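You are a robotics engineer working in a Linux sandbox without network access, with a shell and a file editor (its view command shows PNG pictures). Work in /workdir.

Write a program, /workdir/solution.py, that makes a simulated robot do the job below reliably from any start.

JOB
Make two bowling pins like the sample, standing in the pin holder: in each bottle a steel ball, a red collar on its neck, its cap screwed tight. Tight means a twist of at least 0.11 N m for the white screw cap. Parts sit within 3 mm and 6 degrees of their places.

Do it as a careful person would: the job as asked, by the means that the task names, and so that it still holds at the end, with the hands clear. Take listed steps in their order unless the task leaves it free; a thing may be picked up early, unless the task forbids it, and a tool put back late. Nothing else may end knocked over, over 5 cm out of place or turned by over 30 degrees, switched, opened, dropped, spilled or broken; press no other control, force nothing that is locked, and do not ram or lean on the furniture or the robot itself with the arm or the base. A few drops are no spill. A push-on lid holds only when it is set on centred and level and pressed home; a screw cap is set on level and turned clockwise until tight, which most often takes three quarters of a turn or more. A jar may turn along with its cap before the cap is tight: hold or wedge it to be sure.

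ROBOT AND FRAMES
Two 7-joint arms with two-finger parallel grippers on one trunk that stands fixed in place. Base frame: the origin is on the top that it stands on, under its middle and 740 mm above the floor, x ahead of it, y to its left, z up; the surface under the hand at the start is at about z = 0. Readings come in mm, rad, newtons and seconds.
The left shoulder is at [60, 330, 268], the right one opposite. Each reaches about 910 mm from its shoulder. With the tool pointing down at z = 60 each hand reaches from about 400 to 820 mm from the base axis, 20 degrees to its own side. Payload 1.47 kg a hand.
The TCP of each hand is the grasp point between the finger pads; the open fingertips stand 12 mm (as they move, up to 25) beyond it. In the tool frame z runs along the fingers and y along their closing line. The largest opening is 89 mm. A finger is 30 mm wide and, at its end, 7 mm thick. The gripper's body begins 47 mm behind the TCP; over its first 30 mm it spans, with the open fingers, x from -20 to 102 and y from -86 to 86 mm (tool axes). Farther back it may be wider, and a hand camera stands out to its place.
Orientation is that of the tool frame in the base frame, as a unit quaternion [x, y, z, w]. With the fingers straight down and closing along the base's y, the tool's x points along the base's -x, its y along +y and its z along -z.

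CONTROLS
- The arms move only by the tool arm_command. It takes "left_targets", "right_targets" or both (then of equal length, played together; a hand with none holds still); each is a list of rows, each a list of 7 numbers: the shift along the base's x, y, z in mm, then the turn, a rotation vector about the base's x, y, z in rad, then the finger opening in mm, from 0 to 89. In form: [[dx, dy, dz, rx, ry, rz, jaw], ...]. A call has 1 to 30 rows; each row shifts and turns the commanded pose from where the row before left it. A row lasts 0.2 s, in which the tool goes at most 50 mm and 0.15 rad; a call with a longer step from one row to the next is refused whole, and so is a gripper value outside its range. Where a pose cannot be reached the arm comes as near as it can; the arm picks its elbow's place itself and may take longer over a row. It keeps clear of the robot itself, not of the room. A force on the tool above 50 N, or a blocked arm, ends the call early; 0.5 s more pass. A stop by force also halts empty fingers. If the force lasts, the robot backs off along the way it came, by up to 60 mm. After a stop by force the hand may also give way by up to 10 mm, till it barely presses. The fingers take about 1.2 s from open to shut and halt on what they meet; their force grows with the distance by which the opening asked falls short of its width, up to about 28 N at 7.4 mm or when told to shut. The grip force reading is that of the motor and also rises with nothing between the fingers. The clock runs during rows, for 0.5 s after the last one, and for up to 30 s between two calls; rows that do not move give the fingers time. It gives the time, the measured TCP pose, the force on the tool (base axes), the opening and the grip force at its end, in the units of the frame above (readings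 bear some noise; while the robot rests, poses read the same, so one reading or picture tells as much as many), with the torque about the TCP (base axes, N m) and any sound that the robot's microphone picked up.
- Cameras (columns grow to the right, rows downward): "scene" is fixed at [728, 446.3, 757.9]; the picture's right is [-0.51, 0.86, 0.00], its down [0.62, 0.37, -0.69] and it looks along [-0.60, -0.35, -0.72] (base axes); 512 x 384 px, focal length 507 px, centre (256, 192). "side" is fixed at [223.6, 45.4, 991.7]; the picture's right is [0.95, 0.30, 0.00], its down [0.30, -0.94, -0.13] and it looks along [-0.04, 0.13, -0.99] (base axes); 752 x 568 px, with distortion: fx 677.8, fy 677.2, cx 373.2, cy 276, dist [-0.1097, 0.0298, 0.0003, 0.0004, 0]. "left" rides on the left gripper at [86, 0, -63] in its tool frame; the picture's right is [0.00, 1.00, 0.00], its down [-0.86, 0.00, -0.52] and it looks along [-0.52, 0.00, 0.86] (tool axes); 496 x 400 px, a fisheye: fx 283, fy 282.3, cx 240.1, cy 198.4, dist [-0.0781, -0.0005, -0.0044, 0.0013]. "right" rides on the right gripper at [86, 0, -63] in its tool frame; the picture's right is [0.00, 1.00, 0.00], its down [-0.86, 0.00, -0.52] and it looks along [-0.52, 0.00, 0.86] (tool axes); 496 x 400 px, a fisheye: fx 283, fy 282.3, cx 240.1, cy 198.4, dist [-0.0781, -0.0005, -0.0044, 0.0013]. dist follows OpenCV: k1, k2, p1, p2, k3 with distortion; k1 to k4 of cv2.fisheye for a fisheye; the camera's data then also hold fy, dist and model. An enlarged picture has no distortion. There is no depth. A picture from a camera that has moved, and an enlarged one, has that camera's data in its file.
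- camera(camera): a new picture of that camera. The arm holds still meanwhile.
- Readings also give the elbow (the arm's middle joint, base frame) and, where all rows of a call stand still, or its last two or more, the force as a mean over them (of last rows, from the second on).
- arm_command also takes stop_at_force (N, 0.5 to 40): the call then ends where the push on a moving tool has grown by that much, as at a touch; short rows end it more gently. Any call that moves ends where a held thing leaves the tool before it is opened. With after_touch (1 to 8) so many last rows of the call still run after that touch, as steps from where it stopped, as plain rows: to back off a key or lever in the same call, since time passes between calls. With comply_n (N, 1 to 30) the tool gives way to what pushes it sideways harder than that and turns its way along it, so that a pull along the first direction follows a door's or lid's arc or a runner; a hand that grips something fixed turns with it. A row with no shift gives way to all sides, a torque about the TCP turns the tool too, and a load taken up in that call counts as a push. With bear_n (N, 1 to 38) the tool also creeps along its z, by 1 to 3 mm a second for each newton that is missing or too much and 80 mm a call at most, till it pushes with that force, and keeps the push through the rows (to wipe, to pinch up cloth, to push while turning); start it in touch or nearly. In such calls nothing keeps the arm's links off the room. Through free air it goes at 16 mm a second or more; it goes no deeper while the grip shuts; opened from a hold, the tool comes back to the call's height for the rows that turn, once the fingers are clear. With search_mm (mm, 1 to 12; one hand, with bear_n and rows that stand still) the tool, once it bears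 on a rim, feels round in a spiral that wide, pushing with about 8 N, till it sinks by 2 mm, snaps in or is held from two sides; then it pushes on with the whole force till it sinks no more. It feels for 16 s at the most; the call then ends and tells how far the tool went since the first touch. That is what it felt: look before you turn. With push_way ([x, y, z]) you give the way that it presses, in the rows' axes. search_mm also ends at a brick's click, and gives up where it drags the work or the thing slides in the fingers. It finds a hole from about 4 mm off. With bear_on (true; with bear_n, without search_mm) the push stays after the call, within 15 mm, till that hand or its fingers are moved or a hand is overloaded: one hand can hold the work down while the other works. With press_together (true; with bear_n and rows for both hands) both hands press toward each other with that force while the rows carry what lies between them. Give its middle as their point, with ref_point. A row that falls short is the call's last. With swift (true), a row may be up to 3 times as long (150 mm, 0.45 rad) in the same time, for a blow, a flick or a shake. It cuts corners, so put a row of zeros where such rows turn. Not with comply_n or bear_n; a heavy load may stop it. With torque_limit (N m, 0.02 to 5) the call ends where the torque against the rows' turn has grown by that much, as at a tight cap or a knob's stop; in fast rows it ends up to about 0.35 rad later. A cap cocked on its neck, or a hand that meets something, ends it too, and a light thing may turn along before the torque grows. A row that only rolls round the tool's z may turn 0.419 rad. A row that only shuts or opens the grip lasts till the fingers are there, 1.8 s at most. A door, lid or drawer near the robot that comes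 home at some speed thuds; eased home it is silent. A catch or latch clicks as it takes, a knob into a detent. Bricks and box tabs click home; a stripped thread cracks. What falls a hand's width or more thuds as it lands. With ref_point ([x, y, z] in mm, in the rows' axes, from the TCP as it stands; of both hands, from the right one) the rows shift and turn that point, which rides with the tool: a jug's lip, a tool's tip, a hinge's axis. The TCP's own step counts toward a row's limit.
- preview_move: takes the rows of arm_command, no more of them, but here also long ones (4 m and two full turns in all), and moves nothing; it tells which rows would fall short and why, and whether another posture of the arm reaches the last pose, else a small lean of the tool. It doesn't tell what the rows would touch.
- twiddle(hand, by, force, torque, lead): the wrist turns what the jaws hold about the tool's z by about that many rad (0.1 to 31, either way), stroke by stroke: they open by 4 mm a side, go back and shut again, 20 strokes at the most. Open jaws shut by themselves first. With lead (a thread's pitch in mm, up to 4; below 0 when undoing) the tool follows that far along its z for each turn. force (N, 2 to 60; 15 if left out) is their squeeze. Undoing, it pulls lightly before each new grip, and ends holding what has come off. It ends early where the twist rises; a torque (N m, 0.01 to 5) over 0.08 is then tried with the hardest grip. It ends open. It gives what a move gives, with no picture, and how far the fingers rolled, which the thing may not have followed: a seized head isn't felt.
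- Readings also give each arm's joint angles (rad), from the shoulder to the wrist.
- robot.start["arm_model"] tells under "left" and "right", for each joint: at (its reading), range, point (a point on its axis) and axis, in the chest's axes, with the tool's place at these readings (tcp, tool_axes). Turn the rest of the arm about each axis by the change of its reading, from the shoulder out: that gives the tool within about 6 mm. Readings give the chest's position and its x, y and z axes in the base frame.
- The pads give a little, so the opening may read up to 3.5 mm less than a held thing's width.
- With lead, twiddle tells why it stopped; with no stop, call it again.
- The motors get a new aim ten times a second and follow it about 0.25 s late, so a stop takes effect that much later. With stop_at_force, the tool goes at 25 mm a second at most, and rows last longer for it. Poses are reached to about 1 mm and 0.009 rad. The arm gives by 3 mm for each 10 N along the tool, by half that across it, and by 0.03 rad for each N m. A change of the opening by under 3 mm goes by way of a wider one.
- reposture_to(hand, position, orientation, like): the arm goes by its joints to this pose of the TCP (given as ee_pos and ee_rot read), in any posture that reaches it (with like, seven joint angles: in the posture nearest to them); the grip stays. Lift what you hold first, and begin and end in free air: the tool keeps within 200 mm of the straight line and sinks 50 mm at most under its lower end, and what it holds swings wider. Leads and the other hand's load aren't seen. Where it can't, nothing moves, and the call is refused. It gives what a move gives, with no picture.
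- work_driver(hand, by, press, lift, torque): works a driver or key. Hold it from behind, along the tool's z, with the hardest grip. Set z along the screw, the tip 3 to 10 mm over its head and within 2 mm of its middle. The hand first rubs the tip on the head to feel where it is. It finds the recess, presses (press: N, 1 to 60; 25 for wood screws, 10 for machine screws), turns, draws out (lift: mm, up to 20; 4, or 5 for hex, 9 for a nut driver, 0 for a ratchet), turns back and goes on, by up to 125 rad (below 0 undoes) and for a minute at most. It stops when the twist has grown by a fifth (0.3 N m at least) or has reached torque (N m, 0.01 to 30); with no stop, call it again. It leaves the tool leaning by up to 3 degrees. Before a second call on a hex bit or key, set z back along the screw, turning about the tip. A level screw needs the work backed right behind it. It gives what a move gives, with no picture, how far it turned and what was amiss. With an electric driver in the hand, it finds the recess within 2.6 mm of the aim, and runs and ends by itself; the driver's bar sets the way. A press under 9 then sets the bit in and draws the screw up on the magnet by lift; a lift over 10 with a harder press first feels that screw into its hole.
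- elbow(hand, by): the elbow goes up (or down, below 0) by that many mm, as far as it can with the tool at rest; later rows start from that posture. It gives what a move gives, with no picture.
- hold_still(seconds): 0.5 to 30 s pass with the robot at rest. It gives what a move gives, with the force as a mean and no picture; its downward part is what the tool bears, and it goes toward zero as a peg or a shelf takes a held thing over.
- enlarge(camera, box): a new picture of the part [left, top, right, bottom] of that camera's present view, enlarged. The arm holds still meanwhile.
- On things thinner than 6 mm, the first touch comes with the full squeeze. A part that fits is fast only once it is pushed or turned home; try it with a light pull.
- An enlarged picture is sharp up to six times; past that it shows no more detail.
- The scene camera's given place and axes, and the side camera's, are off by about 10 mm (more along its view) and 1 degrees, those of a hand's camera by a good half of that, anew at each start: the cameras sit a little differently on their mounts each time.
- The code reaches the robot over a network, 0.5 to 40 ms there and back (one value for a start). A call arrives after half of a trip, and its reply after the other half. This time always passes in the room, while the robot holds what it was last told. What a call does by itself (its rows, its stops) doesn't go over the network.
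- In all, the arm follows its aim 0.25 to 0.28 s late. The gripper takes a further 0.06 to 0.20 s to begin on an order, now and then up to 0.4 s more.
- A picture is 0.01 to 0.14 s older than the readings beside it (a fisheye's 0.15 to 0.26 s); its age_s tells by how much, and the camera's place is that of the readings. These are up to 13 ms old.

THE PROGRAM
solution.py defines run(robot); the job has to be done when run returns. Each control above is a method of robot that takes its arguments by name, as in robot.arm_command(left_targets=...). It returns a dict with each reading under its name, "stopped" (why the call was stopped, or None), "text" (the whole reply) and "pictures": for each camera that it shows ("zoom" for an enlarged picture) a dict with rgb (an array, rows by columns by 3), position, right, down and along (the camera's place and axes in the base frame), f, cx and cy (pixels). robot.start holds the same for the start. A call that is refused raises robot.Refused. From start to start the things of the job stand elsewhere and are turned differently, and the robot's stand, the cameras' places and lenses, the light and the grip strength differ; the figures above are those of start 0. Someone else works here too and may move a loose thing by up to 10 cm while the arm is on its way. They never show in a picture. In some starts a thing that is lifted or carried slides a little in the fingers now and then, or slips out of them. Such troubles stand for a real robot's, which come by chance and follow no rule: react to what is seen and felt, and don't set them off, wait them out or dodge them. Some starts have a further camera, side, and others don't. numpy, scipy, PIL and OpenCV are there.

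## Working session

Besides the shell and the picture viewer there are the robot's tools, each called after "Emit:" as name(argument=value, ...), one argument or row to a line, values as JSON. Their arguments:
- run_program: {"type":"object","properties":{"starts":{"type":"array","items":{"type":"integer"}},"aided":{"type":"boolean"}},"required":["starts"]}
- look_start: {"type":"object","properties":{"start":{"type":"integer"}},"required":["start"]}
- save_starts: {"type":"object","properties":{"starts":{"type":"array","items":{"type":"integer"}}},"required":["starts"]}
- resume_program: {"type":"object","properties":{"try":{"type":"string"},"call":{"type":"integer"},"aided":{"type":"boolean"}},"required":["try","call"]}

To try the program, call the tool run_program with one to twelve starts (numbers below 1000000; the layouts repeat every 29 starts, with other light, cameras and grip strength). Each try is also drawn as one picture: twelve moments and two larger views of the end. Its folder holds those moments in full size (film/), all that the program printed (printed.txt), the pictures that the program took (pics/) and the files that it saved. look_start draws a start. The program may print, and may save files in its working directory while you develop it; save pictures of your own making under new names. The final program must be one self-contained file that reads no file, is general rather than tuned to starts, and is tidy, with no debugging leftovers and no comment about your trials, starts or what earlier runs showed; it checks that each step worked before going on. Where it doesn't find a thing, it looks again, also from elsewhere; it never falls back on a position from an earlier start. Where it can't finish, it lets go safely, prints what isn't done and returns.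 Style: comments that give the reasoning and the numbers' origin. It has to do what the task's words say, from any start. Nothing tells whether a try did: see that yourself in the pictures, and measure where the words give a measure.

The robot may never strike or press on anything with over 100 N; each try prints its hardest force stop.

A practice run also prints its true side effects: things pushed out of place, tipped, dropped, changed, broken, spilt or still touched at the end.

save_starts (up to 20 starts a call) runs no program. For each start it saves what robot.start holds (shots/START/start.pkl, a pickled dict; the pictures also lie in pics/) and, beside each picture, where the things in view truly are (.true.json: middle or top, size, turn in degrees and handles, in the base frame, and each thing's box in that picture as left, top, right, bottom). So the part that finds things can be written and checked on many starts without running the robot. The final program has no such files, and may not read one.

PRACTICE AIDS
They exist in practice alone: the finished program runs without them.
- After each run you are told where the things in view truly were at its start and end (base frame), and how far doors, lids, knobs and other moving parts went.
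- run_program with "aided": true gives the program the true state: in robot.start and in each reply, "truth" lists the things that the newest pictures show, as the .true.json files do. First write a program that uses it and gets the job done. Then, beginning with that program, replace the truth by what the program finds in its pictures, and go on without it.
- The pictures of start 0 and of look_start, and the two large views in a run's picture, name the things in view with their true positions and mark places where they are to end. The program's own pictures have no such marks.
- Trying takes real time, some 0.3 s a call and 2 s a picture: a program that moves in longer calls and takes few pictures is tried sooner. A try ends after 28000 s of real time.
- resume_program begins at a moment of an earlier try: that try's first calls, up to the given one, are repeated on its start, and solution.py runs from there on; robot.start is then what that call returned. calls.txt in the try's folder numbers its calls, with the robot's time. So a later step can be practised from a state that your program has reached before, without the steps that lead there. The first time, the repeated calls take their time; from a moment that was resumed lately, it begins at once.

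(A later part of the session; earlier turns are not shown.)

```bash
cd /workdir && ls runs | tail -14; cat lg.sh; cat t76.py; ls runs/071_start591931; W=170 ./lg.sh 071_start591931 | grep -n -i "setback\|tighten\|hold" | head -30
```

```text
069_start439862
070_start439862
071_start242741
071_start27563
071_start340695
071_start503687
071_start591931
071_start619606
071_start656098
071_start703096
071_start704902
071_start755634
071_start798563
071_start799654
#!/bin/bash
# lg.sh run [from] [to]: the log without the moves
grep -v '^ *[0-9]* *[0-9]* #[0-9]*       \(arm\|rep\)' runs/$1/log.txt | awk '{k=$3 $4 $5 $6 $7; if ($4=="fit" && k==p) {s=$0; next} if (s) print s " (last)"; s=""; p=k; print}' | sed -n "${2:-1},${3:-999}p" | sed "s/('true', /(/; s/  */ /g" | cut -c1-${W:-170}
import pickle,numpy as np,sys
from scipy.spatial.transform import Rotation as Ro
R=pickle.load(open('runs/%s/readings.pkl'%sys.argv[1],'rb')); h=sys.argv[2]
for r in R:
    if int(sys.argv[3])<=r['n']<=int(sys.argv[4]):
        p=np.array(r[h+'_ee_pos']); A=Ro.from_quat(r[h+'_ee_rot']).as_matrix()
        print(r['n'],r['t'],p,'lean %.0f'%np.degrees(np.arcsin(-A[2,0])),r[h+'_gripper_width'],r[h+'_force'],[(t['name'][-4:],[int(c) for c in t['centre']],t['tilt'],t['yaw'],((t['centre']-p)@A).round(0).tolist()) for t in r['truth'] or [] if t['name'].endswith(('bottle','ball')) and np.linalg.norm((t['centre']-p)[:2])<70],[l for l in r['text'].split('\n') if 'sound' in l or 'thud' in l])
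calls.txt
film
film.png
fits.pkl
log.txt
pics
printed.txt
readings.pkl
solution.py
views
8: 54 62 #37 fit locate<aim v12 holder 0.92/104 [220.4 311.5 2.2] moved [1.2 0.5 2.2] tilt 0.0 ([220.0, 310.0, 15.0], 0)
16: 69 90 #60 fit locate<aim v15 holder 0.73/73 [222.3 309.9 4. ] moved [ 1.9 -1.6 4. ] tilt 0.0 ([220.0, 310.0, 15.0], 0)
17: 70 90 #60 fit locate<aim v15 holder 0.09/75 [225.9 305.7 0.9] moved [-2.5 0.1 0.9] tilt 0.0 ([220.0, 310.0, 15.0], 0) (last)
29: 97 140 #98 fit locate<holds_ball v20 bottle 1.00/233 [220.4 266.1 66.6] moved [-0.2 -0.2 -1.4] tilt 0.0 ([219.0, 267.0, 68.0], 0)
39: 113 170 #121 fit locate<holds_ball v24 bottle 0.91/233 [218.4 355.3 66.7] moved [ 0.2 0.3 -1.3] tilt 0.0 ([219.0, 354.0, 68.0], 0)
77: 202 311 #228 tighten pin-1:4
78: 203 311 #228 hold ('left', 0, (np.float64(1.5415926535897924), np.float64(3.7415926535897936))) pin-1:4
79: 207 320 #233 fit locate<hold v37 bottle 0.99/159 [220.4 267.2 67. ] moved [-0.9 -1.3 -1. ] tilt 0.0 ([219.0, 267.0, 68.0], 0)
82: 294 410 #279 fit locate<tighten v39 bottle 0.99/164 [221. 268.1 66.3] moved [ 3. 0.1 -1.7] tilt 0.0 ([220.0, 267.0, 68.0], 0)
83: 294 410 #279 fit inspect<tighten v39 cap 0.94/169 [220.2 268.2 116.4] moved [-0.8 0.2 -5.6] tilt 0.8 ([220.0, 267.0, 118.0], 0)
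85: 294 410 #279 tighten pin1:4
86: 295 410 #279 hold ('right', 3, (np.float64(2.235987755982986), np.float64(4.435987755982988))) pin1:4
87: 299 418 #283 fit locate<hold v40 bottle 0.99/162 [219.1 353.6 68.2] moved [ 1.8 -0.6 0.2] tilt 0.0 ([221.0, 353.0, 68.0], 0)
90: 407 527 #333 fit locate<tighten v42 bottle 0.34/128 [210. 351.5 62.3] moved [-9.1 -2. -5.7] tilt 0.0 ([184.0, 340.0, 63.0], 44)
91: 408 527 #333 fit locate<tighten v42 bottle 0.10/172 [220.9 349. 68.6] moved [-6.3 1.4 0.6] tilt 0.0 ([184.0, 340.0, 63.0], 44) (last)
92: 408 527 #333 SETBACK in tighten the bottle is no longer where it was seen
93: 408 527 #333 SETBACK in advance the bottle is no longer where it was seen
101: 464 576 #359 SETBACK in advance no bottle was found
106: 493 618 #385 SETBACK in advance no hand can get at the bottle
111: 516 660 #409 SETBACK in advance no hand can get at the bottle
```

```bash
cd /workdir && python3 t76.py 071_start591931 left 283 334 | cut -c1-200; sed -n 384,406p runs/071_start591931/log.txt | cut -c1-220
```

```text
284 419.8 [279.9 369.2  70.3] lean -77 62.1 [-0.2, -0.3, -0.4] [('ttle', [221, 353, 68], 0, -160.0, [11.0, -0.0, 60.0]), ('ball', [221, 353, 24], 42, -69.0, [-32.0, -0.0, 70.0])] []
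285 422.9 [231.2 357.1  60.9] lean -77 62.1 [0.1, -0.2, -0.2] [('ttle', [221, 353, 68], 0, -160.0, [9.0, -1.0, 9.0]), ('ball', [221, 353, 24], 42, -69.0, [-34.0, -1.0, 19.0])] []
286 424.8 [231.2 357.   60.9] lean -77 38.4 [-0.7, 0.6, 0.4] [('ttle', [220, 354, 68], 0, -161.0, [9.0, -0.0, 10.0]), ('ball', [220, 354, 24], 42, -70.0, [-33.0, 0.0, 19.0])] []
287 426.5 [230.7 357.   82.7] lean -77 38.4 [0.3, -0.5, -0.5] [('ttle', [219, 354, 90], 0, -161.0, [10.0, 0.0, 10.0]), ('ball', [220, 354, 46], 42, -70.0, [-33.0, 0.0, 19.0])] []
288 430.8 [312.3 357.7  81.5] lean -77 38.0 [-0.1, 0.3, -0.1] [('ttle', [298, 354, 80], 1, -166.0, [2.0, 0.0, 15.0]), ('ball', [299, 354, 35], 42, -75.0, [-42.0, 0.0, 24.0])] []
289 436.2 [311.5 256.8  63.7] lean -78 38.0 [0.1, 1.9, 4.9] [('ttle', [297, 253, 62], 1, -166.0, [2.0, 0.0, 15.0]), ('ball', [298, 253, 18], 42, -75.0, [-42.0, -0.0, 23.0])] []
290 437.3 [311.6 256.7  63.8] lean -78 38.0 [0.0, 1.1, 4.6] [('ttle', [297, 253, 62], 1, -166.0, [1.0, 0.0, 15.0]), ('ball', [298, 253, 18], 42, -75.0, [-42.0, 0.0, 23.0])] []
291 441.7 [311.7 256.4  63.8] lean -78 38.0 [0.4, 0.9, 5.2] [('ttle', [297, 253, 62], 1, -166.0, [1.0, 1.0, 15.0]), ('ball', [298, 253, 18], 42, -75.0, [-42.0, 1.0, 24.0])] []
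293 445.8 [311.7 256.3  63.8] lean -78 38.0 [-0.3, 1.3, 5.4] [('ttle', [297, 252, 62], 1, -166.0, [1.0, -0.0, 15.0]), ('ball', [298, 252, 18], 42, -75.0, [-42.0, -0.0, 24.0])] []
294 446.5 [311.7 256.3  63.8] lean -78 38.0 [-0.6, 0.4, 5.3] [('ttle', [297, 252, 62], 1, -166.0, [1.0, -0.0, 15.0]), ('ball', [298, 252, 18], 42, -75.0, [-42.0, -0.0, 24.0])] []
295 449.3 [311.6 256.3  63.8] lean -78 38.0 [0.0, 0.3, 5.8] [('ttle', [297, 252, 62], 1, -166.0, [1.0, -0.0, 15.0]), ('ball', [298, 252, 18], 42, -75.0, [-42.0, -0.0, 24.0])] []
296 450.4 [311.6 256.3  63.8] lean -78 38.0 [-0.3, 0.5, 5.3] [('ttle', [297, 252, 62], 1, -166.0, [1.0, -0.0, 15.0]), ('ball', [298, 252, 18], 42, -75.0, [-42.0, -0.0, 24.0])] []
297 454.1 [311.8 256.8  63.7] lean -78 38.0 [-0.3, 1.7, 4.1] [('ttle', [298, 253, 62], 1, -166.0, [1.0, -0.0, 14.0]), ('ball', [298, 253, 18], 42, -75.0, [-42.0, 0.0, 24.0])] []
298 455.7 [311.7 256.5  63.7] lean -78 38.0 [-0.2, 0.1, 5.3] [('ttle', [298, 253, 62], 1, -166.0, [1.0, 0.0, 14.0]), ('ball', [298, 253, 18], 42, -75.0, [-42.0, 0.0, 24.0])] []
299 459.8 [311.7 256.4  63.7] lean -78 38.0 [0.6, 1.3, 4.7] [('ttle', [298, 252, 62], 1, -166.0, [1.0, -1.0, 14.0]), ('ball', [298, 252, 18], 42, -75.0, [-42.0, -1.0, 24.0])] []
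300 460.7 [311.7 256.4  63.7] lean -78 38.0 [-0.5, -0.4, 4.8] [('ttle', [298, 252, 62], 1, -166.0, [1.0, -1.0, 14.0]), ('ball', [298, 252, 18], 42, -75.0, [-42.0, -1.0, 24.0])] []
301 461.9 [311.6 256.4  63.7] lean -78 38.0 [-0.3, -0.2, 5.2] [('ttle', [297, 252, 62], 1, -166.0, [2.0, -0.0, 15.0]), ('ball', [298, 252, 18], 42, -75.0, [-42.0, -0.0, 24.0])] []
302 465.6 [311.5 256.8  63.6] lean -78 38.0 [-0.5, 0.6, 5.2] [('ttle', [297, 253, 62], 1, -166.0, [2.0, 0.0, 15.0]), ('ball', [298, 253, 18], 42, -75.0, [-42.0, 0.0, 23.0])] []
303 467.2 [311.5 256.5  63.7] lean -78 38.0 [-0.7, 0.7, 4.9] [('ttle', [297, 253, 62], 1, -166.0, [2.0, 0.0, 15.0]), ('ball', [298, 252, 18], 42, -75.0, [-42.0, -1.0, 24.0])] []
304 471.3 [311.6 256.4  63.7] lean -78 38.0 [-0.1, 0.0, 3.8] [('ttle', [297, 252, 62], 1, -166.0, [2.0, -1.0, 15.0]), ('ball', [298, 252, 18], 42, -75.0, [-42.0, -1.0, 24.0])] []
305 472.2 [311.6 256.4  63.7] lean -78 38.0 [0.5, 0.4, 5.0] [('ttle', [297, 252, 62], 1, -166.0, [2.0, -0.0, 15.0]), ('ball', [298, 252, 18], 42, -75.0, [-42.0, -1.0, 24.0])] []
306 473.2 [311.6 256.4  63.7] lean -78 38.0 [-0.5, -0.4, 5.5] [('ttle', [297, 252, 62], 1, -166.0, [2.0, -0.0, 15.0]), ('ball', [298, 252, 18], 42, -75.0, [-42.0, -1.0, 24.0])] []
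307 474.5 [311.6 256.4  63.7] lean -78 38.0 [0.0, 0.0, 4.3] [('ttle', [297, 252, 62], 1, -166.0, [2.0, -1.0, 15.0]), ('ball', [298, 252, 18], 42, -75.0, [-42.0, -1.0, 24.0])] []
308 478.2 [311.6 256.7  63.6] lean -78 38.0 [0.8, 0.9, 4.1] [('ttle', [297, 253, 62], 1, -166.0, [2.0, 0.0, 15.0]), ('ball', [298, 252, 18], 42, -75.0, [-42.0, -1.0, 24.0])] []
309 479.4 [311.5 256.4  63.7] lean -78 38.0 [-0.5, 0.8, 5.1] [('ttle', [297, 252, 62], 1, -166.0, [2.0, -1.0, 15.0]), ('ball', [298, 252, 18], 42, -75.0, [-42.0, -1.0, 24.0])] []
310 483.5 [311.6 256.4  63.7] lean -78 38.0 [-0.3, 0.3, 4.5] [('ttle', [297, 252, 62], 1, -166.0, [2.0, -1.0, 15.0]), ('ball', [298, 252, 18], 42, -75.0, [-42.0, -1.0, 24.0])] []
311 484.8 [311.4 256.4  63.8] lean -78 38.0 [-0.4, -0.2, 5.3] [('ttle', [297, 252, 62], 1, -166.0, [1.0, -1.0, 15.0]), ('ball', [298, 252, 18], 42, -75.0, [-42.0, -0.0, 24.0])] []
312 488.6 [311.2 256.6  63.7] lean -78 38.0 [-0.5, 1.4, 4.7] [('ttle', [297, 253, 62], 1, -166.0, [1.0, 0.0, 15.0]), ('ball', [297, 252, 18], 42, -75.0, [-42.0, -0.0, 24.0])] []
313 489.7 [311.3 256.4  63.7] lean -78 38.0 [-0.2, 0.3, 5.2] [('ttle', [297, 253, 62], 0, -166.0, [1.0, 0.0, 15.0]), ('ball', [298, 252, 18], 42, -75.0, [-42.0, -1.0, 23.0])] []
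314 493.8 [311.5 256.4  63.7] lean -78 38.0 [-0.3, 0.0, 4.3] [('ttle', [297, 252, 62], 0, -166.0, [2.0, -1.0, 15.0]), ('ball', [298, 252, 18], 42, -75.0, [-42.0, -1.0, 24.0])] []
315 494.8 [311.5 256.4  63.7] lean -78 38.0 [0.0, 0.8, 5.5] [('ttle', [297, 252, 62], 0, -166.0, [2.0, -1.0, 15.0]), ('ball', [298, 252, 18], 42, -75.0, [-42.0, -1.0, 24.0])] []
316 496.1 [311.4 256.4  63.7] lean -78 38.0 [-0.9, 1.3, 5.2] [('ttle', [297, 252, 62], 1, -166.0, [2.0, -1.0, 15.0]), ('ball', [298, 252, 18], 42, -75.0, [-42.0, -1.0, 23.0])] []
317 498.6 [311.2 256.4  63.8] lean -78 38.0 [0.1, -0.2, -0.8] [('ttle', [297, 253, 62], 1, -166.0, [1.0, 0.0, 15.0]), ('ball', [297, 252, 18], 42, -75.0, [-42.0, -0.0, 24.0])] []
318 499.8 [311.1 256.3  63.8] lean -78 38.0 [-1.2, 0.1, 1.3] [('ttle', [297, 253, 62], 1, -166.0, [1.0, 0.0, 15.0]), ('ball', [297, 252, 18], 42, -75.0, [-42.0, -0.0, 24.0])] []
319 500.9 [311.3 256.3  63.9] lean -78 38.0 [-1.1, -0.8, 2.1] [('ttle', [297, 253, 62], 1, -166.0, [1.0, 0.0, 15.0]), ('ball', [297, 252, 18], 42, -75.0, [-42.0, -0.0, 24.0])] []
320 502.1 [311.4 256.5  63.8] lean -78 38.0 [-0.7, 0.1, 0.1] [('ttle', [297, 253, 62], 1, -166.0, [1.0, 0.0, 15.0]), ('ball', [297, 253, 18], 42, -75.0, [-42.0, 0.0, 24.0])] []
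321 503.2 [311.3 256.3  64. ] lean -78 38.0 [-0.6, -1.1, 0.8] [('ttle', [297, 253, 62], 1, -166.0, [1.0, 0.0, 15.0]), ('ball', [297, 252, 18], 42, -75.0, [-42.0, -0.0, 24.0])] []
322 504.3 [311.6 256.5  63.8] lean -78 38.0 [-0.3, 0.4, 0.6] [('ttle', [297, 253, 62], 1, -166.0, [1.0, 0.0, 15.0]), ('ball', [298, 252, 18], 42, -75.0, [-42.0, -1.0, 24.0])] []
323 505.6 [311.5 256.5  63.8] lean -78 38.0 [0.2, 0.2, 0.3] [('ttle', [297, 253, 62], 1, -166.0, [1.0, 0.0, 15.0]), ('ball', [298, 252, 18], 42, -75.0, [-42.0, -1.0, 24.0])] []
324 507.4 [311.5 256.5  63.8] lean -78 38.0 [-0.3, 1.4, 0.3] [('ttle', [297, 253, 62], 1, -166.0, [1.0, 0.0, 15.0]), ('ball', [298, 252, 18], 42, -75.0, [-42.0, -1.0, 24.0])] []
325 510.4 [311.5 256.4  63.8] lean -78 38.0 [0.2, -0.5, 0.6] [('ttle', [297, 253, 62], 1, -166.0, [1.0, 0.0, 15.0]), ('ball', [297, 252, 18], 42, -75.0, [-42.0, -0.0, 25.0])] []
326 515.8 [311.3 357.6  82.3] lean -78 38.0 [0.4, 0.4, 0.0] [('ttle', [297, 354, 81], 1, -166.0, [2.0, 0.0, 15.0]), ('ball', [297, 353, 36], 42, -75.0, [-42.0, -0.0, 25.0])] []
327 520.1 [230.6 358.2  82.9] lean -77 38.0 [0.5, -0.4, -0.9] [('ttle', [216, 354, 81], 1, -166.0, [1.0, -0.0, 15.0]), ('ball', [217, 354, 37], 42, -75.0, [-42.0, -0.0, 24.0])] []
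328 521.0 [232.  357.   81.6] lean -77 38.0 [0.2, -0.6, 7.1] [('ttle', [218, 353, 80], 1, -166.0, [2.0, -0.0, 15.0]), ('ball', [218, 353, 35], 42, -75.0, [-42.0, -0.0, 24.0])] []
329 523.1 [231.9 356.9  81.6] lean -77 38.0 [0.1, 0.1, 3.2] [('ttle', [218, 353, 80], 1, -166.0, [2.0, -0.0, 14.0]), ('ball', [218, 353, 35], 42, -75.0, [-42.0, -0.0, 24.0])] []
330 524.7 [231.9 356.9  81.6] lean -77 62.4 [-0.6, 0.6, 0.0] [('ttle', [184, 340, 63], 44, -171.0, [-7.0, -4.0, 53.0]), ('ball', [205, 349, 28], 71, -115.0, [-46.0, -1.0, 39.0])] []
331 526.2 [278.  369.8  70.5] lean -77 62.4 [0.5, 0.7, 1.1] [] []
332 527.4 [289.1 372.1  99.4] lean -77 62.4 [0.4, 0.1, -0.3] [] []
334 532.4 [343.8 388.  111.3] lean -77 62.4 [-0.6, -0.5, -0.5] [] []
 336  460 #299       arm r 18  [295.2, 252.2, 137.6] F [-0.1, 0.5, -0.3] Tz -0.01 0.04 w 43.4 q7 -0.11  
 337  461 #300       arm r 2  [296.0, 252.5, 138.7] F [0.2, -0.6, -0.2] Tz -0.01 -0.01 w 43.4 q7 -0.112  
 338  462 #301       arm r 1  [296.3, 252.4, 138.8] F [0.5, -0.26, 0.14] Tz 0.04 -0.01 w 30.5 q7 -0.11  
 343  466 #302       arm r 16 {'torque_limit': 0.1, 'bear_n': 4.0} [296.5, 253.7, 137.9] F [0.4, -2.5, 4.9] Tz -0.07 0.04 w 30.5 q7 1.758  
 345  467 #303       arm r 1  [296.4, 253.5, 137.9] F [0.01, -0.31, 0.01] Tz -0.07 -0.04 w 43.7 q7 1.758  
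 348  471 #304       arm r 18  [295.6, 253.6, 136.8] F [-0.3, -0.9, 0.6] Tz -0.01 -0.02 w 43.7 q7 -0.082  
 349  472 #305       arm r 2  [295.9, 251.8, 137.9] F [-0.5, -0.5, 0.2] Tz -0.02 0.0 w 43.7 q7 -0.082  
 350  473 #306       arm r 2  [296.8, 252.9, 138.9] F [-0.5, -1.0, 0.3] Tz 0.03 -0.01 w 43.7 q7 -0.084  
 351  474 #307       arm r 1  [296.8, 252.9, 138.9] F [-0.23, -0.04, 0.21] Tz 0.01 -0.02 w 31.0 q7 -0.084  
 356  478 #308       arm r 16 {'torque_limit': 0.1, 'bear_n': 4.0} [297.2, 253.1, 138.0] F [0.7, -0.9, 4.6] Tz -0.06 0.01 w 31.0 q7 1.784  
 357  479 #309       arm r 1  [296.1, 252.3, 135.3] F [0.41, -0.31, 1.26] Tz 0.0 0.02 w 42.7 q7 1.789  
 361  484 #310       arm r 18  [295.6, 252.9, 138.6] F [0.1, -1.2, 0.2] Tz -0.01 0.05 w 42.7 q7 -0.066  
 363  485 #311       arm r 1  [296.4, 252.4, 139.0] F [1.11, -0.44, 0.29] Tz -0.05 0.03 w 30.7 q7 -0.065  
 368  489 #312       arm r 16 {'torque_limit': 0.1, 'bear_n': 4.0} [296.3, 253.0, 137.8] F [1.6, -1.4, 1.6] Tz -0.07 0.02 w 30.7 q7 1.808  
 369  490 #313       arm r 1  [295.7, 253.3, 135.3] F [0.41, -0.38, 1.12] Tz -0.01 0.01 w 42.9 q7 1.81  
 373  494 #314       arm r 18  [294.8, 253.8, 137.2] F [-0.6, 0.1, 0.1] Tz -0.03 0.03 w 42.9 q7 -0.044  
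 374  495 #315       arm r 2  [295.8, 253.0, 136.3] F [-0.3, -0.1, 0.5] Tz 0.03 -0.01 w 42.9 q7 -0.045  
 375  496 #316       arm r 1  [296.5, 252.7, 136.5] F [0.85, -0.15, 0.37] Tz -0.03 0.03 w 30.7 q7 -0.044  
 379  499 #317       arm r 16 {'torque_limit': 0.1, 'bear_n': 4.0} [296.1, 252.8, 136.0] F [0.5, -0.5, 0.6] Tz 0.08 -0.09 w 30.7 q7 1.061 stopped in row 11 (right hand): the torque grew by the amount asked; the commanded
 380  500 #318       arm r 3  [296.0, 252.8, 136.0] F [1.6, 0.0, 0.5] Tz -0.12 0.11 w 30.7 q7 1.098  
 381  501 #319       arm r 3  [296.2, 252.8, 136.0] F [1.4, 0.8, -0.5] Tz -0.15 0.14 w 30.7 q7 1.143  
 382  502 #320       arm r 3  [296.3, 253.1, 135.9] F [1.1, 0.0, 0.1] Tz -0.18 0.2 w 30.7 q7 1.183  
 383  503 #321       arm r 3  [296.2, 252.9, 136.1] F [1.6, 0.0, -0.3] Tz -0.19 0.16 w 30.7 q7 1.227  
```

```bash
cd /workdir && cat src/c_camera.py src/d_find.py
```

```text
# ---------------------------------------------------------------- pictures

CAMERA_AT = np.array([86.0, 0, -63])  # the hand camera's place in the tool frame


def ramp(value, low, high):
    return np.clip((value - low) / (high - low), 0, 1)


# Colours are divided by that of the table's wood, which takes out a camera's gain and cast.
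# Materials are told apart by hue, whatever the light: blue over red is then 1 for wood,
# 1.1 for the board, and 1.3 to 1.6 for white plastic and steel.
SHADES = {
    'light': lambda r, g, b: (r + g + b) / 3,
    'colour': lambda r, g, b: np.dstack([np.sqrt(r + g + b), b - r, r - g]),
    'log light': lambda r, g, b: np.log(r + g + b),
    'whiteness': lambda r, g, b: b - r,
    'steel': lambda r, g, b: np.minimum(b - r, 0.38),
    'redness': lambda r, g, b: np.clip(r - g, 0, 0.4),
    'white': lambda r, g, b: ramp(b / r, 1.17, 1.29) * ramp(g / r, 1.6, 1.4),
    'red': lambda r, g, b: ramp(r / g, 1.4, 1.9),
    'dyed': lambda r, g, b: np.maximum(ramp(abs(np.log(r / g)), 0.35, 0.5), ramp(b / r, 0.72, 0.58))}


class Lens:
    """What is learnt about a hand camera: its mounting error in the tool's axes (shift and
    rotation vector), and the colour in which it shows the table's wood."""

    def __init__(self):
        self.fix, self.wood = np.zeros(6), np.full(3, 140, np.float32)


class View:
    """A picture with its camera; `robot` holds spheres round the robot as it stood, and
    `mount` the axes of the tool that the camera rides on."""

    def __init__(self, picture, lens, robot, mount):
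        self.rgb = np.asarray(picture['rgb'])
        self.lens, self.robot, self.mount, self.nearest, self.shades = lens, robot, mount, None, {}
        self.focal = np.array([picture['f'], picture.get('fy', picture['f'])], float)
        self.centre = np.array([picture['cx'], picture['cy']], float)
        self.fisheye = [float(k) for k in picture['dist']] if picture.get('model') == 'fisheye' else None
        given = np.array([picture['right'], picture['down'], picture['along']], float).T
        self.given = np.array(picture['position'], float), Rotation.from_matrix(given).as_matrix()
        self.correct()

    def correct(self):
        (pos, axes), fix = self.given, self.lens.fix
        self.pos, self.axes = pos + self.mount @ fix[:3], Rotation.from_rotvec(self.mount @ fix[3:]).as_matrix() @ axes

    def bend(self, angle):
        k, square = self.fisheye, angle * angle
        return 1 + square * (k[0] + square * (k[1] + square * (k[2] + square * k[3])))

    def project(self, points):
        v = (points - self.pos.astype(points.dtype)) @ self.axes.astype(points.dtype)
        if self.fisheye is None:
            scale = 1 / np.maximum(v[..., 2], 1e-3)
        else:
            off_axis = np.hypot(v[..., 0], v[..., 1]) + 1e-9
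            angle = np.arctan2(off_axis, v[..., 2])
            scale = angle * self.bend(np.minimum(angle, 1.2)) / off_axis
        return v[..., :2] * scale[..., None] * self.focal + self.centre

    def rays(self, pixels):
        u = (np.asarray(pixels, float) - self.centre) / self.focal
        if self.fisheye is None:
            return unit(np.concatenate([u, np.ones_like(u[..., :1])], -1)) @ self.axes.T
        bent = angle = np.linalg.norm(u, axis=-1, keepdims=True) + 1e-12
        for _ in range(6):
            angle = bent / self.bend(angle)
        return np.concatenate([u / bent * np.sin(angle), np.cos(angle)], -1) @ self.axes.T

    def sample(self, image, points):
        """An image's values where the points show, zero outside of it."""
        uv = self.project(points).astype(np.float32)
        flat = uv.reshape(-1, 2)
        flat = np.pad(flat, ((0, 512 - len(flat) % 512), (0, 0))).reshape(-1, 512, 2)
        values = cv2.remap(image, flat, None, cv2.INTER_LINEAR).reshape((-1,) + image.shape[2:])
        return values[:uv.size // 2].reshape(uv.shape[:-1] + image.shape[2:])

    def shade(self, name):
        if name not in self.shades:
            self.shades[name] = SHADES[name](*np.moveaxis((self.rgb + np.float32(4)) / self.lens.wood, 2, 0))
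        return self.shades[name]

    def hidden(self, points):
        """Which points lie outside the picture or behind the robot."""
        return self.sample(self.reach(), points) < np.linalg.norm(points - self.pos, axis=-1)

    def reach(self):
        """For each pixel the distance at which it meets the robot; zero where it shows nothing."""
        if self.nearest is not None:
            return self.nearest
        rows, cols = self.rgb.shape[:2]
        pixels = np.stack(np.meshgrid(np.arange(0, cols, 2) + 0.5, np.arange(0, rows, 2) + 0.5), -1)
        rays = self.rays(pixels).astype(np.float32)
        depth = np.full(rays.shape[:2], 3000, np.float32)
        for sphere in self.robot:
            offset = sphere[:3] - self.pos
            distance, radius = np.linalg.norm(offset), sphere[3] + 1.5
            if distance > radius + 25:  # the nearer ones are this camera's own housing
                covered = rays @ (offset / distance).astype(np.float32) > np.sqrt(1 - (radius / distance) ** 2)
                depth[covered] = np.minimum(depth[covered], distance)
        depth = cv2.resize(depth, (cols, rows), interpolation=cv2.INTER_NEAREST)
        depth[cv2.blur(self.rgb.max(2), (3, 3)) < 10] = 0  # the lens's black corners
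        self.nearest = cv2.erode(depth, np.ones((5, 5)), borderType=cv2.BORDER_CONSTANT, borderValue=0)
        return self.nearest


@dataclass
class Outline:
    """Points on a convex edge with their tangents, and a point inside, in the base frame.
    `shade` names the image in which the inside is the brighter (`sign` 1) or darker side;
    in the 'colour' image any change counts."""
    points: np.ndarray
    tangents: np.ndarray
    inside: np.ndarray
    shade: str
    sign: int = 1

    def only(self, keep):
        return Outline(self.points[keep], self.tangents[keep], self.inside, self.shade, self.sign)


def circle(radius, height, at=(0, 0), count=48):
    angle = np.linspace(0, 2 * np.pi, count, endpoint=False)
    return np.c_[at[0] + radius * np.cos(angle), at[1] + radius * np.sin(angle), np.full(count, float(height))]


def rectangle(half, height):
    return np.array([(sx * half[0], sy * half[1], height) for sx, sy in ((1, 1), (-1, 1), (-1, -1), (1, -1))], float)


def polygon(corners, spacing, shade, sign=1):
    """Evenly spaced points along a closed line."""
    corners = np.vstack([corners, corners[:1]])
    sides = np.diff(corners, axis=0)
    along = np.r_[0, np.cumsum(np.linalg.norm(sides, axis=1))]
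    at = np.arange(spacing / 2, along[-1], spacing)
    side = np.searchsorted(along, at) - 1
    tangents = unit(sides[side])
    return Outline(corners[side] + tangents * (at - along[side])[:, None], tangents, corners[:-1].mean(0), shade, sign)


def flatten(view, points, middle):
    """Points as a plain camera aimed at `middle` would show them, in mm at that distance."""
    ahead = unit(middle - view.pos)
    right = unit(np.cross(view.axes[:, 1], ahead))
    seen = (points - view.pos) @ np.c_[right, np.cross(ahead, right), ahead]
    return (np.linalg.norm(middle - view.pos) * seen[:, :2] / np.maximum(seen[:, 2:], 1)).astype(np.float32)


def silhouette(view, solid, spacing, shade, sign=1):
    """The edge that a convex solid, given by its points, shows against its background."""
    hull = cv2.convexHull(flatten(view, solid, solid.mean(0)), returnPoints=False)
    return polygon(solid[hull[:, 0]], spacing, shade, sign)


def overlap(view, points, solid):
    """How far (mm) each point shows inside a convex solid's silhouette; below zero outside."""
    middle = solid.mean(0)
    hull = cv2.convexHull(flatten(view, solid, middle))[:, 0]
    outward = unit((np.roll(hull, -1, 0) - hull)[:, ::-1] * [1, -1])
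    return ((hull - flatten(view, points, middle)[:, None]) * outward).sum(-1).min(1)


def trace(view, outline, reach):
    """Search across an outline for the picture's edge, `reach` mm to either side. For the
    points in sight it gives the points, how the miss grows as they move (px per mm along
    each axis), the miss itself (px) and whether an edge was found."""
    outline = outline.only(~view.hidden(outline.points))
    points = outline.points
    if not len(points):
        return points, points, np.zeros(0), np.zeros(0, bool)
    pixels = view.project(points)
    motion = (view.project(points[:, None] + 0.1 * np.eye(3)) - pixels[:, None]) / 0.1
    along = unit(np.einsum('ni,nij->nj', outline.tangents, motion))
    normals = along[:, ::-1] * [1, -1]
    normals *= np.sign(((pixels - view.project(outline.inside)) * normals).sum(1))[:, None]
    span = max(2.0, reach * view.focal[0] / np.linalg.norm(points - view.pos, axis=1).mean())
    steps = np.arange(-span - 3, span + 3.1, 0.5)
    image = view.shade(outline.shade)
    profile = sum(cv2.remap(image, (pixels[:, None] + steps[:, None] * normals[:, None]
                                    + side * along[:, None]).astype(np.float32), None, cv2.INTER_LINEAR)
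                  for side in (-1, 0, 1)) / 3
    slope = ndimage.gaussian_filter1d(profile, 2.0, axis=1, order=1, mode='nearest')
    slope = np.linalg.norm(slope, axis=2) if slope.ndim == 3 else -outline.sign * slope
    peak = np.zeros(slope.shape, bool)
    peak[:, 1:-1] = (slope[:, 1:-1] > slope[:, 2:]) & (slope[:, 1:-1] >= slope[:, :-2])
    # Of several edges the stronger wins, with a mild preference for the nearer.
    nearness = 1 - 0.5 * (steps / span) ** 2
    merit = np.where(peak & (slope > 0) & (abs(steps) <= span), np.sqrt(abs(slope)) * nearness, 0)
    best, row = np.clip(merit.argmax(1), 1, len(steps) - 2), np.arange(len(pixels))
    before, top, after = (slope[row, best + k] for k in (-1, 0, 1))
    offset = steps[best] + 0.25 * (before - after) / np.minimum(before - 2 * top + after, -1e-6)
    found = (merit[row, best] > 0) & (top > 0.006)  # above the slope that grain alone gives
    return points, np.einsum('nij,nj->ni', motion, normals), -offset, found


def freedom(shift, turn, axes=np.eye(3)):
    """How far a thing may plausibly be from its assumed pose, along and about the given axes."""
    return block_diag(axes * np.asarray(shift, float), axes * np.asarray(turn, float))


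def fit(views, things, freedoms, reaches, lenses=()):
    """Move the things, and the given cameras on their mounts, till the outlines lie on the
    pictures' edges. Gives the share of the outlines that does, and how many points were seen."""
    lenses = list(lenses)
    play = freedom([10] * 3, [0.02] * 3)
    total = np.zeros(6 * (len(things) + len(lenses)))
    for reach in reaches:
        rows, misses, usable, scales = [], [], [], []
        for view in views:
            for k, thing in enumerate(things):
                for outline in thing.outlines(view):
                    for solid in (solid for cover in thing.behind for solid in cover.solids()):
                        outline = outline.only((overlap(view, outline.points, solid) < -1.5)
                                               | (outline.points[:, 2] > solid[:, 2].max() + 1))
                    points, growth, miss, found = trace(view, outline, reach)
                    row = np.zeros((len(points), len(total) // 6, 6))
                    row[:, k] = np.c_[growth, np.cross(points - thing.pos, growth)] @ freedoms[k]
                    if view.lens in lenses:
                        row[:, len(things) + lenses.index(view.lens)] = -np.c_[
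                            growth @ view.mount, np.cross(points - view.pos, growth) @ view.mount] @ play
                    rows.append(row.reshape(len(points), len(total)))
                    misses.append(miss)
                    usable.append(found)
                    scales.append(np.maximum(0.3, 0.2 * reach * np.linalg.norm(growth, axis=1)))
        if not sum(map(len, misses)):
            return 0.0, 0
        rows, misses, usable, scales = map(np.concatenate, (rows, misses, usable, scales))
        step = np.zeros(len(total))
        for widen in (4, 2, 1, 1, 1):  # reweighting, so that wrong edges lose their say
            weights = usable / (1 + ((misses + rows @ step) / (widen * scales)) ** 2)
            weighted = rows.T * weights
            step = np.linalg.solve(weighted @ rows + np.eye(len(total)), -weighted @ misses - total)
        total += step
        for thing, free, change in zip(things, freedoms, step.reshape(-1, 6)):
            change = free @ change
            thing.pos, thing.axes = thing.pos + change[:3], Rotation.from_rotvec(change[3:]).as_matrix() @ thing.axes
        for lens, change in zip(lenses, step.reshape(-1, 6)[len(things):]):
            lens.fix = lens.fix + play @ change
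            for view in views:
                view.correct()
    return float(np.mean(usable & (abs(misses + rows @ step) < np.maximum(1, 2 * scales)))), len(misses)


def best_fit(view, guesses, free):
    """Fit each guess of a thing's pose to an enlarged picture, till one is clearly right. A fit
    far from the first guess, or with less of its outline in sight, counts for less. Gives the
    best, or None where all are poor."""
    best, expected, most = (0.42, None), guesses[0].pos, 30
    for thing in guesses:
        share, count = fit([view], [thing], [free], (4, 2.5, 1.5, 0.8, 0.5))
        most = max(most, count) if thing is guesses[0] else most
        merit = share * (count > 30) * min(1, count / most) - 0.02 * min(10, np.linalg.norm(thing.pos - expected))
        best = max(best, (merit, thing), key=lambda pair: pair[0])
        if best[0] > 0.74:
            break
    return best[1]
# ---------------------------------------------------------------- the things

# All sizes were measured from calibrated pictures. Flat things: half sizes and top height.
SLABS = {'board': ((250.25, 100.15), 6.0), 'holder': ((80, 35), 24.0), 'strip': ((70, 20), 18.0)}
HOLE_OFFSET, HOLE_RADIUS = 43.0, 20.7
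SAMPLE_BLOCK_TOP = 30.0
# The parts as convex pieces turned from profiles: (radius, height above the part's middle).
PROFILES = {
    'bottle': [[(15.5, -56), (19, -54), (20, -49), (20, 8), (19.5, 12), (18.6, 18), (17.1, 24), (15.7, 28)],
               [(11.4, 28), (11.9, 44), (11.9, 53), (11.4, 56)]],
    'cap': [[(15.7, -9.5), (15.9, -7.7), (15.75, 8.4), (14.7, 9.5)]],
    'collar': [[(18.5, -5), (18.5, 5)]],
    'ball': [[(7.9 * np.cos(a), 7.9 * np.sin(a)) for a in np.linspace(-1.45, 1.45, 15)]]}
SOLIDS = {kind: [np.vstack([circle(*knot) for knot in piece]) for piece in pieces] for kind, pieces in PROFILES.items()}
RADIUS = {'bottle': 20.0, 'cap': 15.5, 'collar': 18.5, 'ball': 8.0}
HALF_HEIGHT = {'bottle': 56.0, 'cap': 9.5, 'collar': 5.0, 'ball': 8.0}
MOUTH_RADIUS, NECK_RADIUS, BORE = 9.7, 11.9, 12.7  # the bore is that of a collar
STEPS = ('bottle', 'ball', 'collar', 'cap')  # in the order in which they go in; then the cap is tightened
# Heights of a part's middle in the holder: where it first meets its place, and where it is home.
< truncated lines 281-367 >
...---------------------- finding them

def plane(xs, ys):
    return np.stack(np.meshgrid(xs, ys, [0.0], indexing='ij'), -1)[:, :, 0]


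CELL = 2.5
GRID = plane(np.arange(-100, 600, CELL), np.arange(-320, 800, CELL))  # the table within reach
LIES_FLAT = freedom([30, 30, 0], [0, 0, 0.1])


def top_views(views, shades, height):
    """Maps of the table at a height: each shade's mean over the views that see the spot,
    and the number of those views."""
    points = (GRID + np.multiply.outer(height, UP)).astype(np.float32)
    total = 0
    for view in views:
        values = view.sample(np.dstack([view.reach()] + [view.shade(name) for name in shades]), points)
        seen = values[..., :1] > np.linalg.norm(points - view.pos.astype(np.float32), axis=-1, keepdims=True)
        values[..., 0] = 1
        total = total + values * seen
    return np.moveaxis(total[..., 1:] / np.maximum(total[..., :1], 1), 2, 0), total[..., 0]


def disc(outer, inner=-1.0):
    span = np.arange(-int(outer / CELL), int(outer / CELL) + 1) * CELL
    distance = np.hypot(*np.meshgrid(span, span))
    return ((distance <= outer) & (distance > inner)).astype(np.uint8)


def mean_over(image, shape):
    return cv2.filter2D(image, -1, shape.astype(np.float32) / shape.sum(), borderType=cv2.BORDER_REPLICATE)


def spot(image, inner, outer):
    """By how much a disc stands out from a ring around it."""
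    return mean_over(image, disc(inner)) - mean_over(image, disc(outer + 5, outer))


def peaks(score, least, apart, most=6):
    """Grid indices of the highest separate peaks."""
    score, found = score.copy(), []
    while len(found) < most and score.max() > least:
        found.append(np.unravel_index(score.argmax(), score.shape))
        score[np.linalg.norm(GRID - GRID[found[-1]], axis=-1) < apart] = 0
    return found


def find_slab(kind, light, seen, allowed):
    """The place and turn at which the slab's rim stands out most from the band around it."""
    sign, count = -1 if kind == 'board' else 1, int(np.hypot(*SLABS[kind][0]) / CELL / 2) + 5
    # Clipped to the range from board to wood, so that black or white things count no more.
    light = np.clip(light, *np.percentile(light[seen > 2], [20, 75]))[::2, ::2].astype(np.float32)
    offsets = plane(*[np.arange(-count, count + 1) * 2 * CELL] * 2)
    found = []
    for yaw in np.radians(np.arange(0, 180, 3)):
        slab = Slab(kind, np.zeros(3), rot_z(yaw))
        inner, edge, outer = (slab.covers(offsets, margin) for margin in (-15, 0, 15))
        score = sign * (mean_over(light, edge & ~inner) - mean_over(light, outer & ~edge))
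        score[~allowed[::2, ::2]] = -np.inf
        slab.pos = GRID[::2, ::2].reshape(-1, 3)[score.argmax()]
        found.append((score.max(), slab))
    return max(found, key=lambda pair: pair[0])[1]


def calibrate(views):
    """Find the flat things, and from their known sizes the cameras' true places and colours.
    The largest comes first: till the views agree, a small one is smeared in their mean."""
    lenses, slabs = list(dict.fromkeys(view.lens for view in views)), []
    for kind, reaches in (('board', (32, 24, 16, 12, 8)), ('holder', (8, 5)), ('strip', (8, 5, 3, 2))):
        (light,), seen = top_views(views, ['log light'], SLABS[kind][1])
        allowed = slabs[0].covers(GRID, -20) if slabs else seen > 3
        for other in slabs[1:]:
            allowed &= ~other.covers(GRID, 20)
        slabs.append(find_slab(kind, light, seen, allowed))
        share, _ = fit(views, slabs, [LIES_FLAT] * len(slabs), reaches, lenses)
    if share < 0.7:
        for lens in lenses:
            lens.fix = np.zeros(6)
        raise Setback('the work board and the holder were not found')
    around = polygon(slabs[0].world(rectangle(np.add(SLABS['board'][0], 25), 0)), 6, 'light').points
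    for lens in lenses:
        lens.wood = 4 + np.median(np.vstack([view.sample(view.rgb, around)[~view.hidden(around)]
                                             for view in views if view.lens is lens]), 0).astype(np.float32)
    for view in views:
        view.nearest, view.shades = None, {}
    return slabs


def tilted(azimuth, tilt):
    return rot_z(azimuth) @ rot_y(tilt)


def cloth_domes(cloth):
    """Spheres, sunk half into the table, that cover the clothes; these are up to 80 mm high."""
    left, domes = np.minimum(cv2.distanceTransform(cloth, cv2.DIST_L2, 5) * CELL, 75), []
    while left.max() > 20:
        index = np.unravel_index(left.argmax(), left.shape)
        domes.append([*GRID[index], left[index] + 5])
        left[np.linalg.norm(GRID - GRID[index], axis=-1) < left[index]] = 0
    return np.reshape(domes, (-1, 4))


@dataclass(eq=False)
class Pin:
    """One hole of the holder: where its axis meets the table, how many steps are done there,
    and how often the next one has failed."""
    side: int
    place: np.ndarray = None
    done: int = 0
    setbacks: int = 0

    def part(self, kind):
        tight = kind == 'cap' and self.done > len(STEPS)
        return Part(kind, self.place + (TIGHT_CAP_HEIGHT if tight else HOME[kind]) * UP)

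    def parts(self):
        return [self.part(kind) for kind in STEPS[:self.done] if kind != 'ball']

    def outline(self, low):
        """Points round the pin from that height up, for framing a picture."""
        return np.vstack([circle(24, height, self.place) for height in (low, 142)])


class Table:
    """What is known of the things on the table."""

    def __init__(self):
        self.slabs, self.sample, self.loose, self.domes = [], None, [], np.zeros((0, 4))
        self.pins, self.known = [Pin(-1), Pin(1)], False

    @property
    def holder(self):
        return self.slabs[1]

    def hole(self, pin):
        return self.holder.world([pin.side * HOLE_OFFSET, 0, 0])

    def side(self, part):
        """How far a part lies along the row of the holes."""
        return (part.pos - self.holder.pos) @ self.holder.axes[:, 0]

    def walls(self):
        """The wall behind the robot, and the one at the table's left end."""
        return -170.0, self.slabs[0].pos[1] + 700 if self.slabs else 810.0

    def blocks(self, without=()):
        if not self.known:  # nothing on the table is higher than the sample
            return [block((300, 200), 150, half=(250, 500))]
        found = [block(self.sample.pos, 146, 20), block(self.sample.pos, SAMPLE_BLOCK_TOP + 2, half=(29, 29))]
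        fitted = [part for pin in self.pins if pin not in without for part in pin.parts()]
        for thing in self.slabs + self.loose + fitted:
            found += [] if thing in without else thing.blocks()
        return found

    def free_spots(self):
        """Places on the board with room for a hand, those that both hands reach best first."""
        board = self.slabs[0]
        spots = board.world(plane(np.arange(-210, 211, 30), np.arange(-60, 61, 30)).reshape(-1, 3))
        spots = spots[block_distance(spots, np.array(self.blocks([board]))) > 50] + SLABS['board'][1] * UP
        return sorted(spots, key=lambda spot: flat_gap(spot, (380, 120)))[:16:2]

    def support(self, points, margin=0.0):
        """The height of what lies under the points."""
        return np.max([SLABS[slab.kind][1] * slab.covers(points, margin) for slab in self.slabs], axis=0)

    def rest(self, part):
        """Bring a fitted pose in line with gravity. A cap or collar may rest aslant on the
        board's edge, and a ball on a collar."""
        if part.kind == 'ball':
            rims = [other.pos[2] + HALF_HEIGHT['collar'] for other in self.loose
                    if other.kind == 'collar' and 8 < flat_gap(other.pos, part.pos) < RADIUS['collar'] + 2]
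            floors = np.array(rims + [self.support(part.pos, margin) for margin in (-2, 2)]) + RADIUS['ball']
            part.pos[2] = floors[0] if rims else floors[np.argmin(abs(floors - part.pos[2]))]
            return
        rim = circle(RADIUS[part.kind], 0)
        under = self.support(part.pos + rim)
        step, raised, way, tilt = np.ptp(under), under > under.min(), part.axis, part.tilt
        beyond = RADIUS[part.kind] * np.cos(np.pi * raised.mean())
        if tilt < 0.8 and step == SLABS['board'][1] and 2 < beyond < RADIUS[part.kind] - 3:
            # With its middle beyond the edge, it has tipped outward till its rim met the table.
            way = -rim[raised].mean(0)
            tilt = np.arctan(step / (beyond + RADIUS[part.kind] - 0.45 * HALF_HEIGHT[part.kind]))
        level = tilt < 0.07 or (tilt < 0.5 and step == 0)
        part.axes = np.eye(3) if level else tilted(np.arctan2(way[1], way[0]), tilt)
        points = np.vstack(part.solids())
        part.pos[2] -= (points[:, 2] - self.support(points, -3)).min()

    def measure(self, views, part, reaches):
        """Fit a loose part to the pictures; gives the share of its outline that was found.
        One picture alone does not tell the height or the slant."""
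        several, lies = len(views) > 1, part.tilt > 0.8
        slant = 0.2 * (several and part.kind in ('cap', 'collar'))
        height = 5 * (several and part.kind != 'bottle')
        share, count = fit(views, [part], [freedom([8, 8, height], [slant, slant, 0.2 * lies])], reaches)
        if several:
            self.rest(part)
        return share if count > 20 else 0.0

    def update(self, views):
        """Take in a survey. After the first, the holder may have been moved, with or without its pins."""
        if not self.slabs:
            self.slabs = calibrate(views)
        else:
            self.holder.behind = [part for pin in self.pins for part in pin.parts()]
            if fit(views, [self.holder], [LIES_FLAT], (8, 5, 3, 2))[0] < 0.6:
                (light,), seen = top_views(views, ['log light'], SLABS['holder'][1])
                moved = find_slab('holder', light, seen, self.holder.covers(GRID, 100))
                moved.axes = moved.axes @ (HALF_TURN if moved.axes[:, 0] @ self.holder.axes[:, 0] < 0 else np.eye(3))
                if fit(views, [moved], [LIES_FLAT], (8, 5, 3, 2))[0] < 0.4:
                    raise Setback('the holder was not found')
                self.slabs[1] = moved
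        self.find_parts(views)
        self.known = True

    def find_parts(self, views):
        """Find the loose parts, the sample and the clothes. A spot counts as filled where the
        views agree on a part's colour there; the part's outline then has to fit them too."""
        floor = self.support(GRID)
        (low, red, dyed), seen = top_views(views, ['white', 'red', 'dyed'], floor + 8)
        middle, shoulder, neck = (top_views(views, ['white'], z)[0][0] for z in (floor + 19, 65.0, 100.0))
        if self.sample is None:  # it stands on a block, and so is the tallest
            tall = mean_over(np.minimum(shoulder, top_views(views, ['white'], 138.0)[0][0]), disc(10)) * (floor > 0)
            place = GRID.reshape(-1, 3)[tall.argmax()]
            self.sample = Part('bottle', place + (SAMPLE_BLOCK_TOP + HALF_HEIGHT['bottle']) * UP)
            fit(views, [self.sample], [freedom([8, 8, 0], [0, 0, 0])], (8, 5, 3))
        for pin in self.pins:  # a collar and a cap leave nearly half of a bottle's outline
            pin.place = self.hole(pin)
            bottle = Part('bottle', pin.place + HOME['bottle'] * UP, behind=[self.holder])
            stands = fit(views, [bottle], [freedom([3, 3, 0], [0, 0, 0])], (4, 3, 2))[0] > 0.27
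            pin.done = max(1, pin.done) if stands else 0
        cloth = ndimage.binary_fill_holes(cv2.morphologyEx(np.uint8(dyed > 0.5), cv2.MORPH_CLOSE, disc(5)))
        cloth = cv2.morphologyEx(np.uint8(cloth), cv2.MORPH_OPEN, disc(23))
        self.domes = cloth_domes(cloth)
        # Wide pale areas are the floor beyond the table's edge.
        pale = cv2.morphologyEx(np.uint8((low > 0.4) | (seen < 2)), cv2.MORPH_OPEN, disc(32))
        free = (cloth == 0) & (cv2.dilate(pale, disc(5)) == 0) & (seen >= 2)
        taken = [(self.sample.pos, 32), ((0, 0), 55)]
        for hand in HANDS:  # each arm's foot, and the pale socket behind it
            taken += [(SHOULDER[hand], 70), (SHOULDER[hand] - [80, 0, 0], 30)]
        for place, radius in taken + [(pin.place, 26) for pin in self.pins if pin.done]:
            free &= np.linalg.norm(GRID[..., :2] - place[:2], axis=-1) > radius

        offsets, yaws, bars = plane(*[np.arange(-20, 21) * CELL] * 2), np.radians(np.arange(0, 180, 12)), []
        for yaw in yaws:
            along, across, _ = np.moveaxis(abs(offsets @ rot_z(yaw)), 2, 0)
            bars.append(mean_over(middle, (along < 40) & (across < 15))
                        - mean_over(middle, (along < 35) & (abs(across - 29) < 4)))
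        bar_yaw = yaws[np.argmax(bars, 0)]
        upright = np.minimum.reduce([middle, shoulder, neck])
        upright -= np.median(upright, axis=1, keepdims=True)  # the floor, which fills whole rows
        # Largest first, since a piece of a bottle would also pass for a cap or a ball.
        searches = [('bottle', False, spot(upright, 10, 33), 0.35),
                    ('bottle', True, np.max(bars, 0), 0.4),
                    ('cap', False, spot(low, 13, 21), 0.35),
                    ('collar', False, mean_over(red, disc(18, 11)) - mean_over(red, disc(27, 23)), 0.25),
                    ('ball', False, np.maximum(spot(low, 5, 10), spot(middle, 5, 10)), 0.55)]
        self.loose = []
        for kind, lies, score, least in searches:
            for index in peaks(score * free, least, 1.6 * RADIUS[kind]):
                place = GRID[index] + floor[index] * UP
                if kind != 'collar' and any(p.kind != 'collar' and p.holds(place + 10 * UP) for p in self.loose):
                    continue
                if lies:  # the neck, at one end or the other, shifts the middle toward it
                    ways = [tilted(bar_yaw[index] + turn, np.pi / 2) for turn in (0, np.pi)]
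                    tried = [Part(kind, place + RADIUS[kind] * UP + 8 * axes[:, 2], axes) for axes in ways]
                else:  # what a tall part hides in all the views looks like more of it, and shifts its spot
                    shifts = circle(12, 0, count=6) if kind == 'bottle' and score[index] > 0.5 else []
                    tried = [Part(kind, place + shift + HALF_HEIGHT[kind] * UP) for shift in [0, *shifts]]
                shares = [self.measure(views, part, (8, 5, 3, 2) if kind == 'bottle' else (4, 3, 2)) for part in tried]
                # A ball is too small for its outline to tell much, so there the spot decides. Less
                # evidence will do as long as the job still lacks a part of that kind.
                evidence = score[index] - 0.17 if kind == 'ball' else max(shares)
                if evidence > (0.47 if self.lacks(kind) else 0.55):
                    self.loose.append(tried[int(np.argmax(shares))])

    def lacks(self, kind):
        return sum(pin.done <= STEPS.index(kind) for pin in self.pins) > sum(part.kind == kind for part in self.loose)
```

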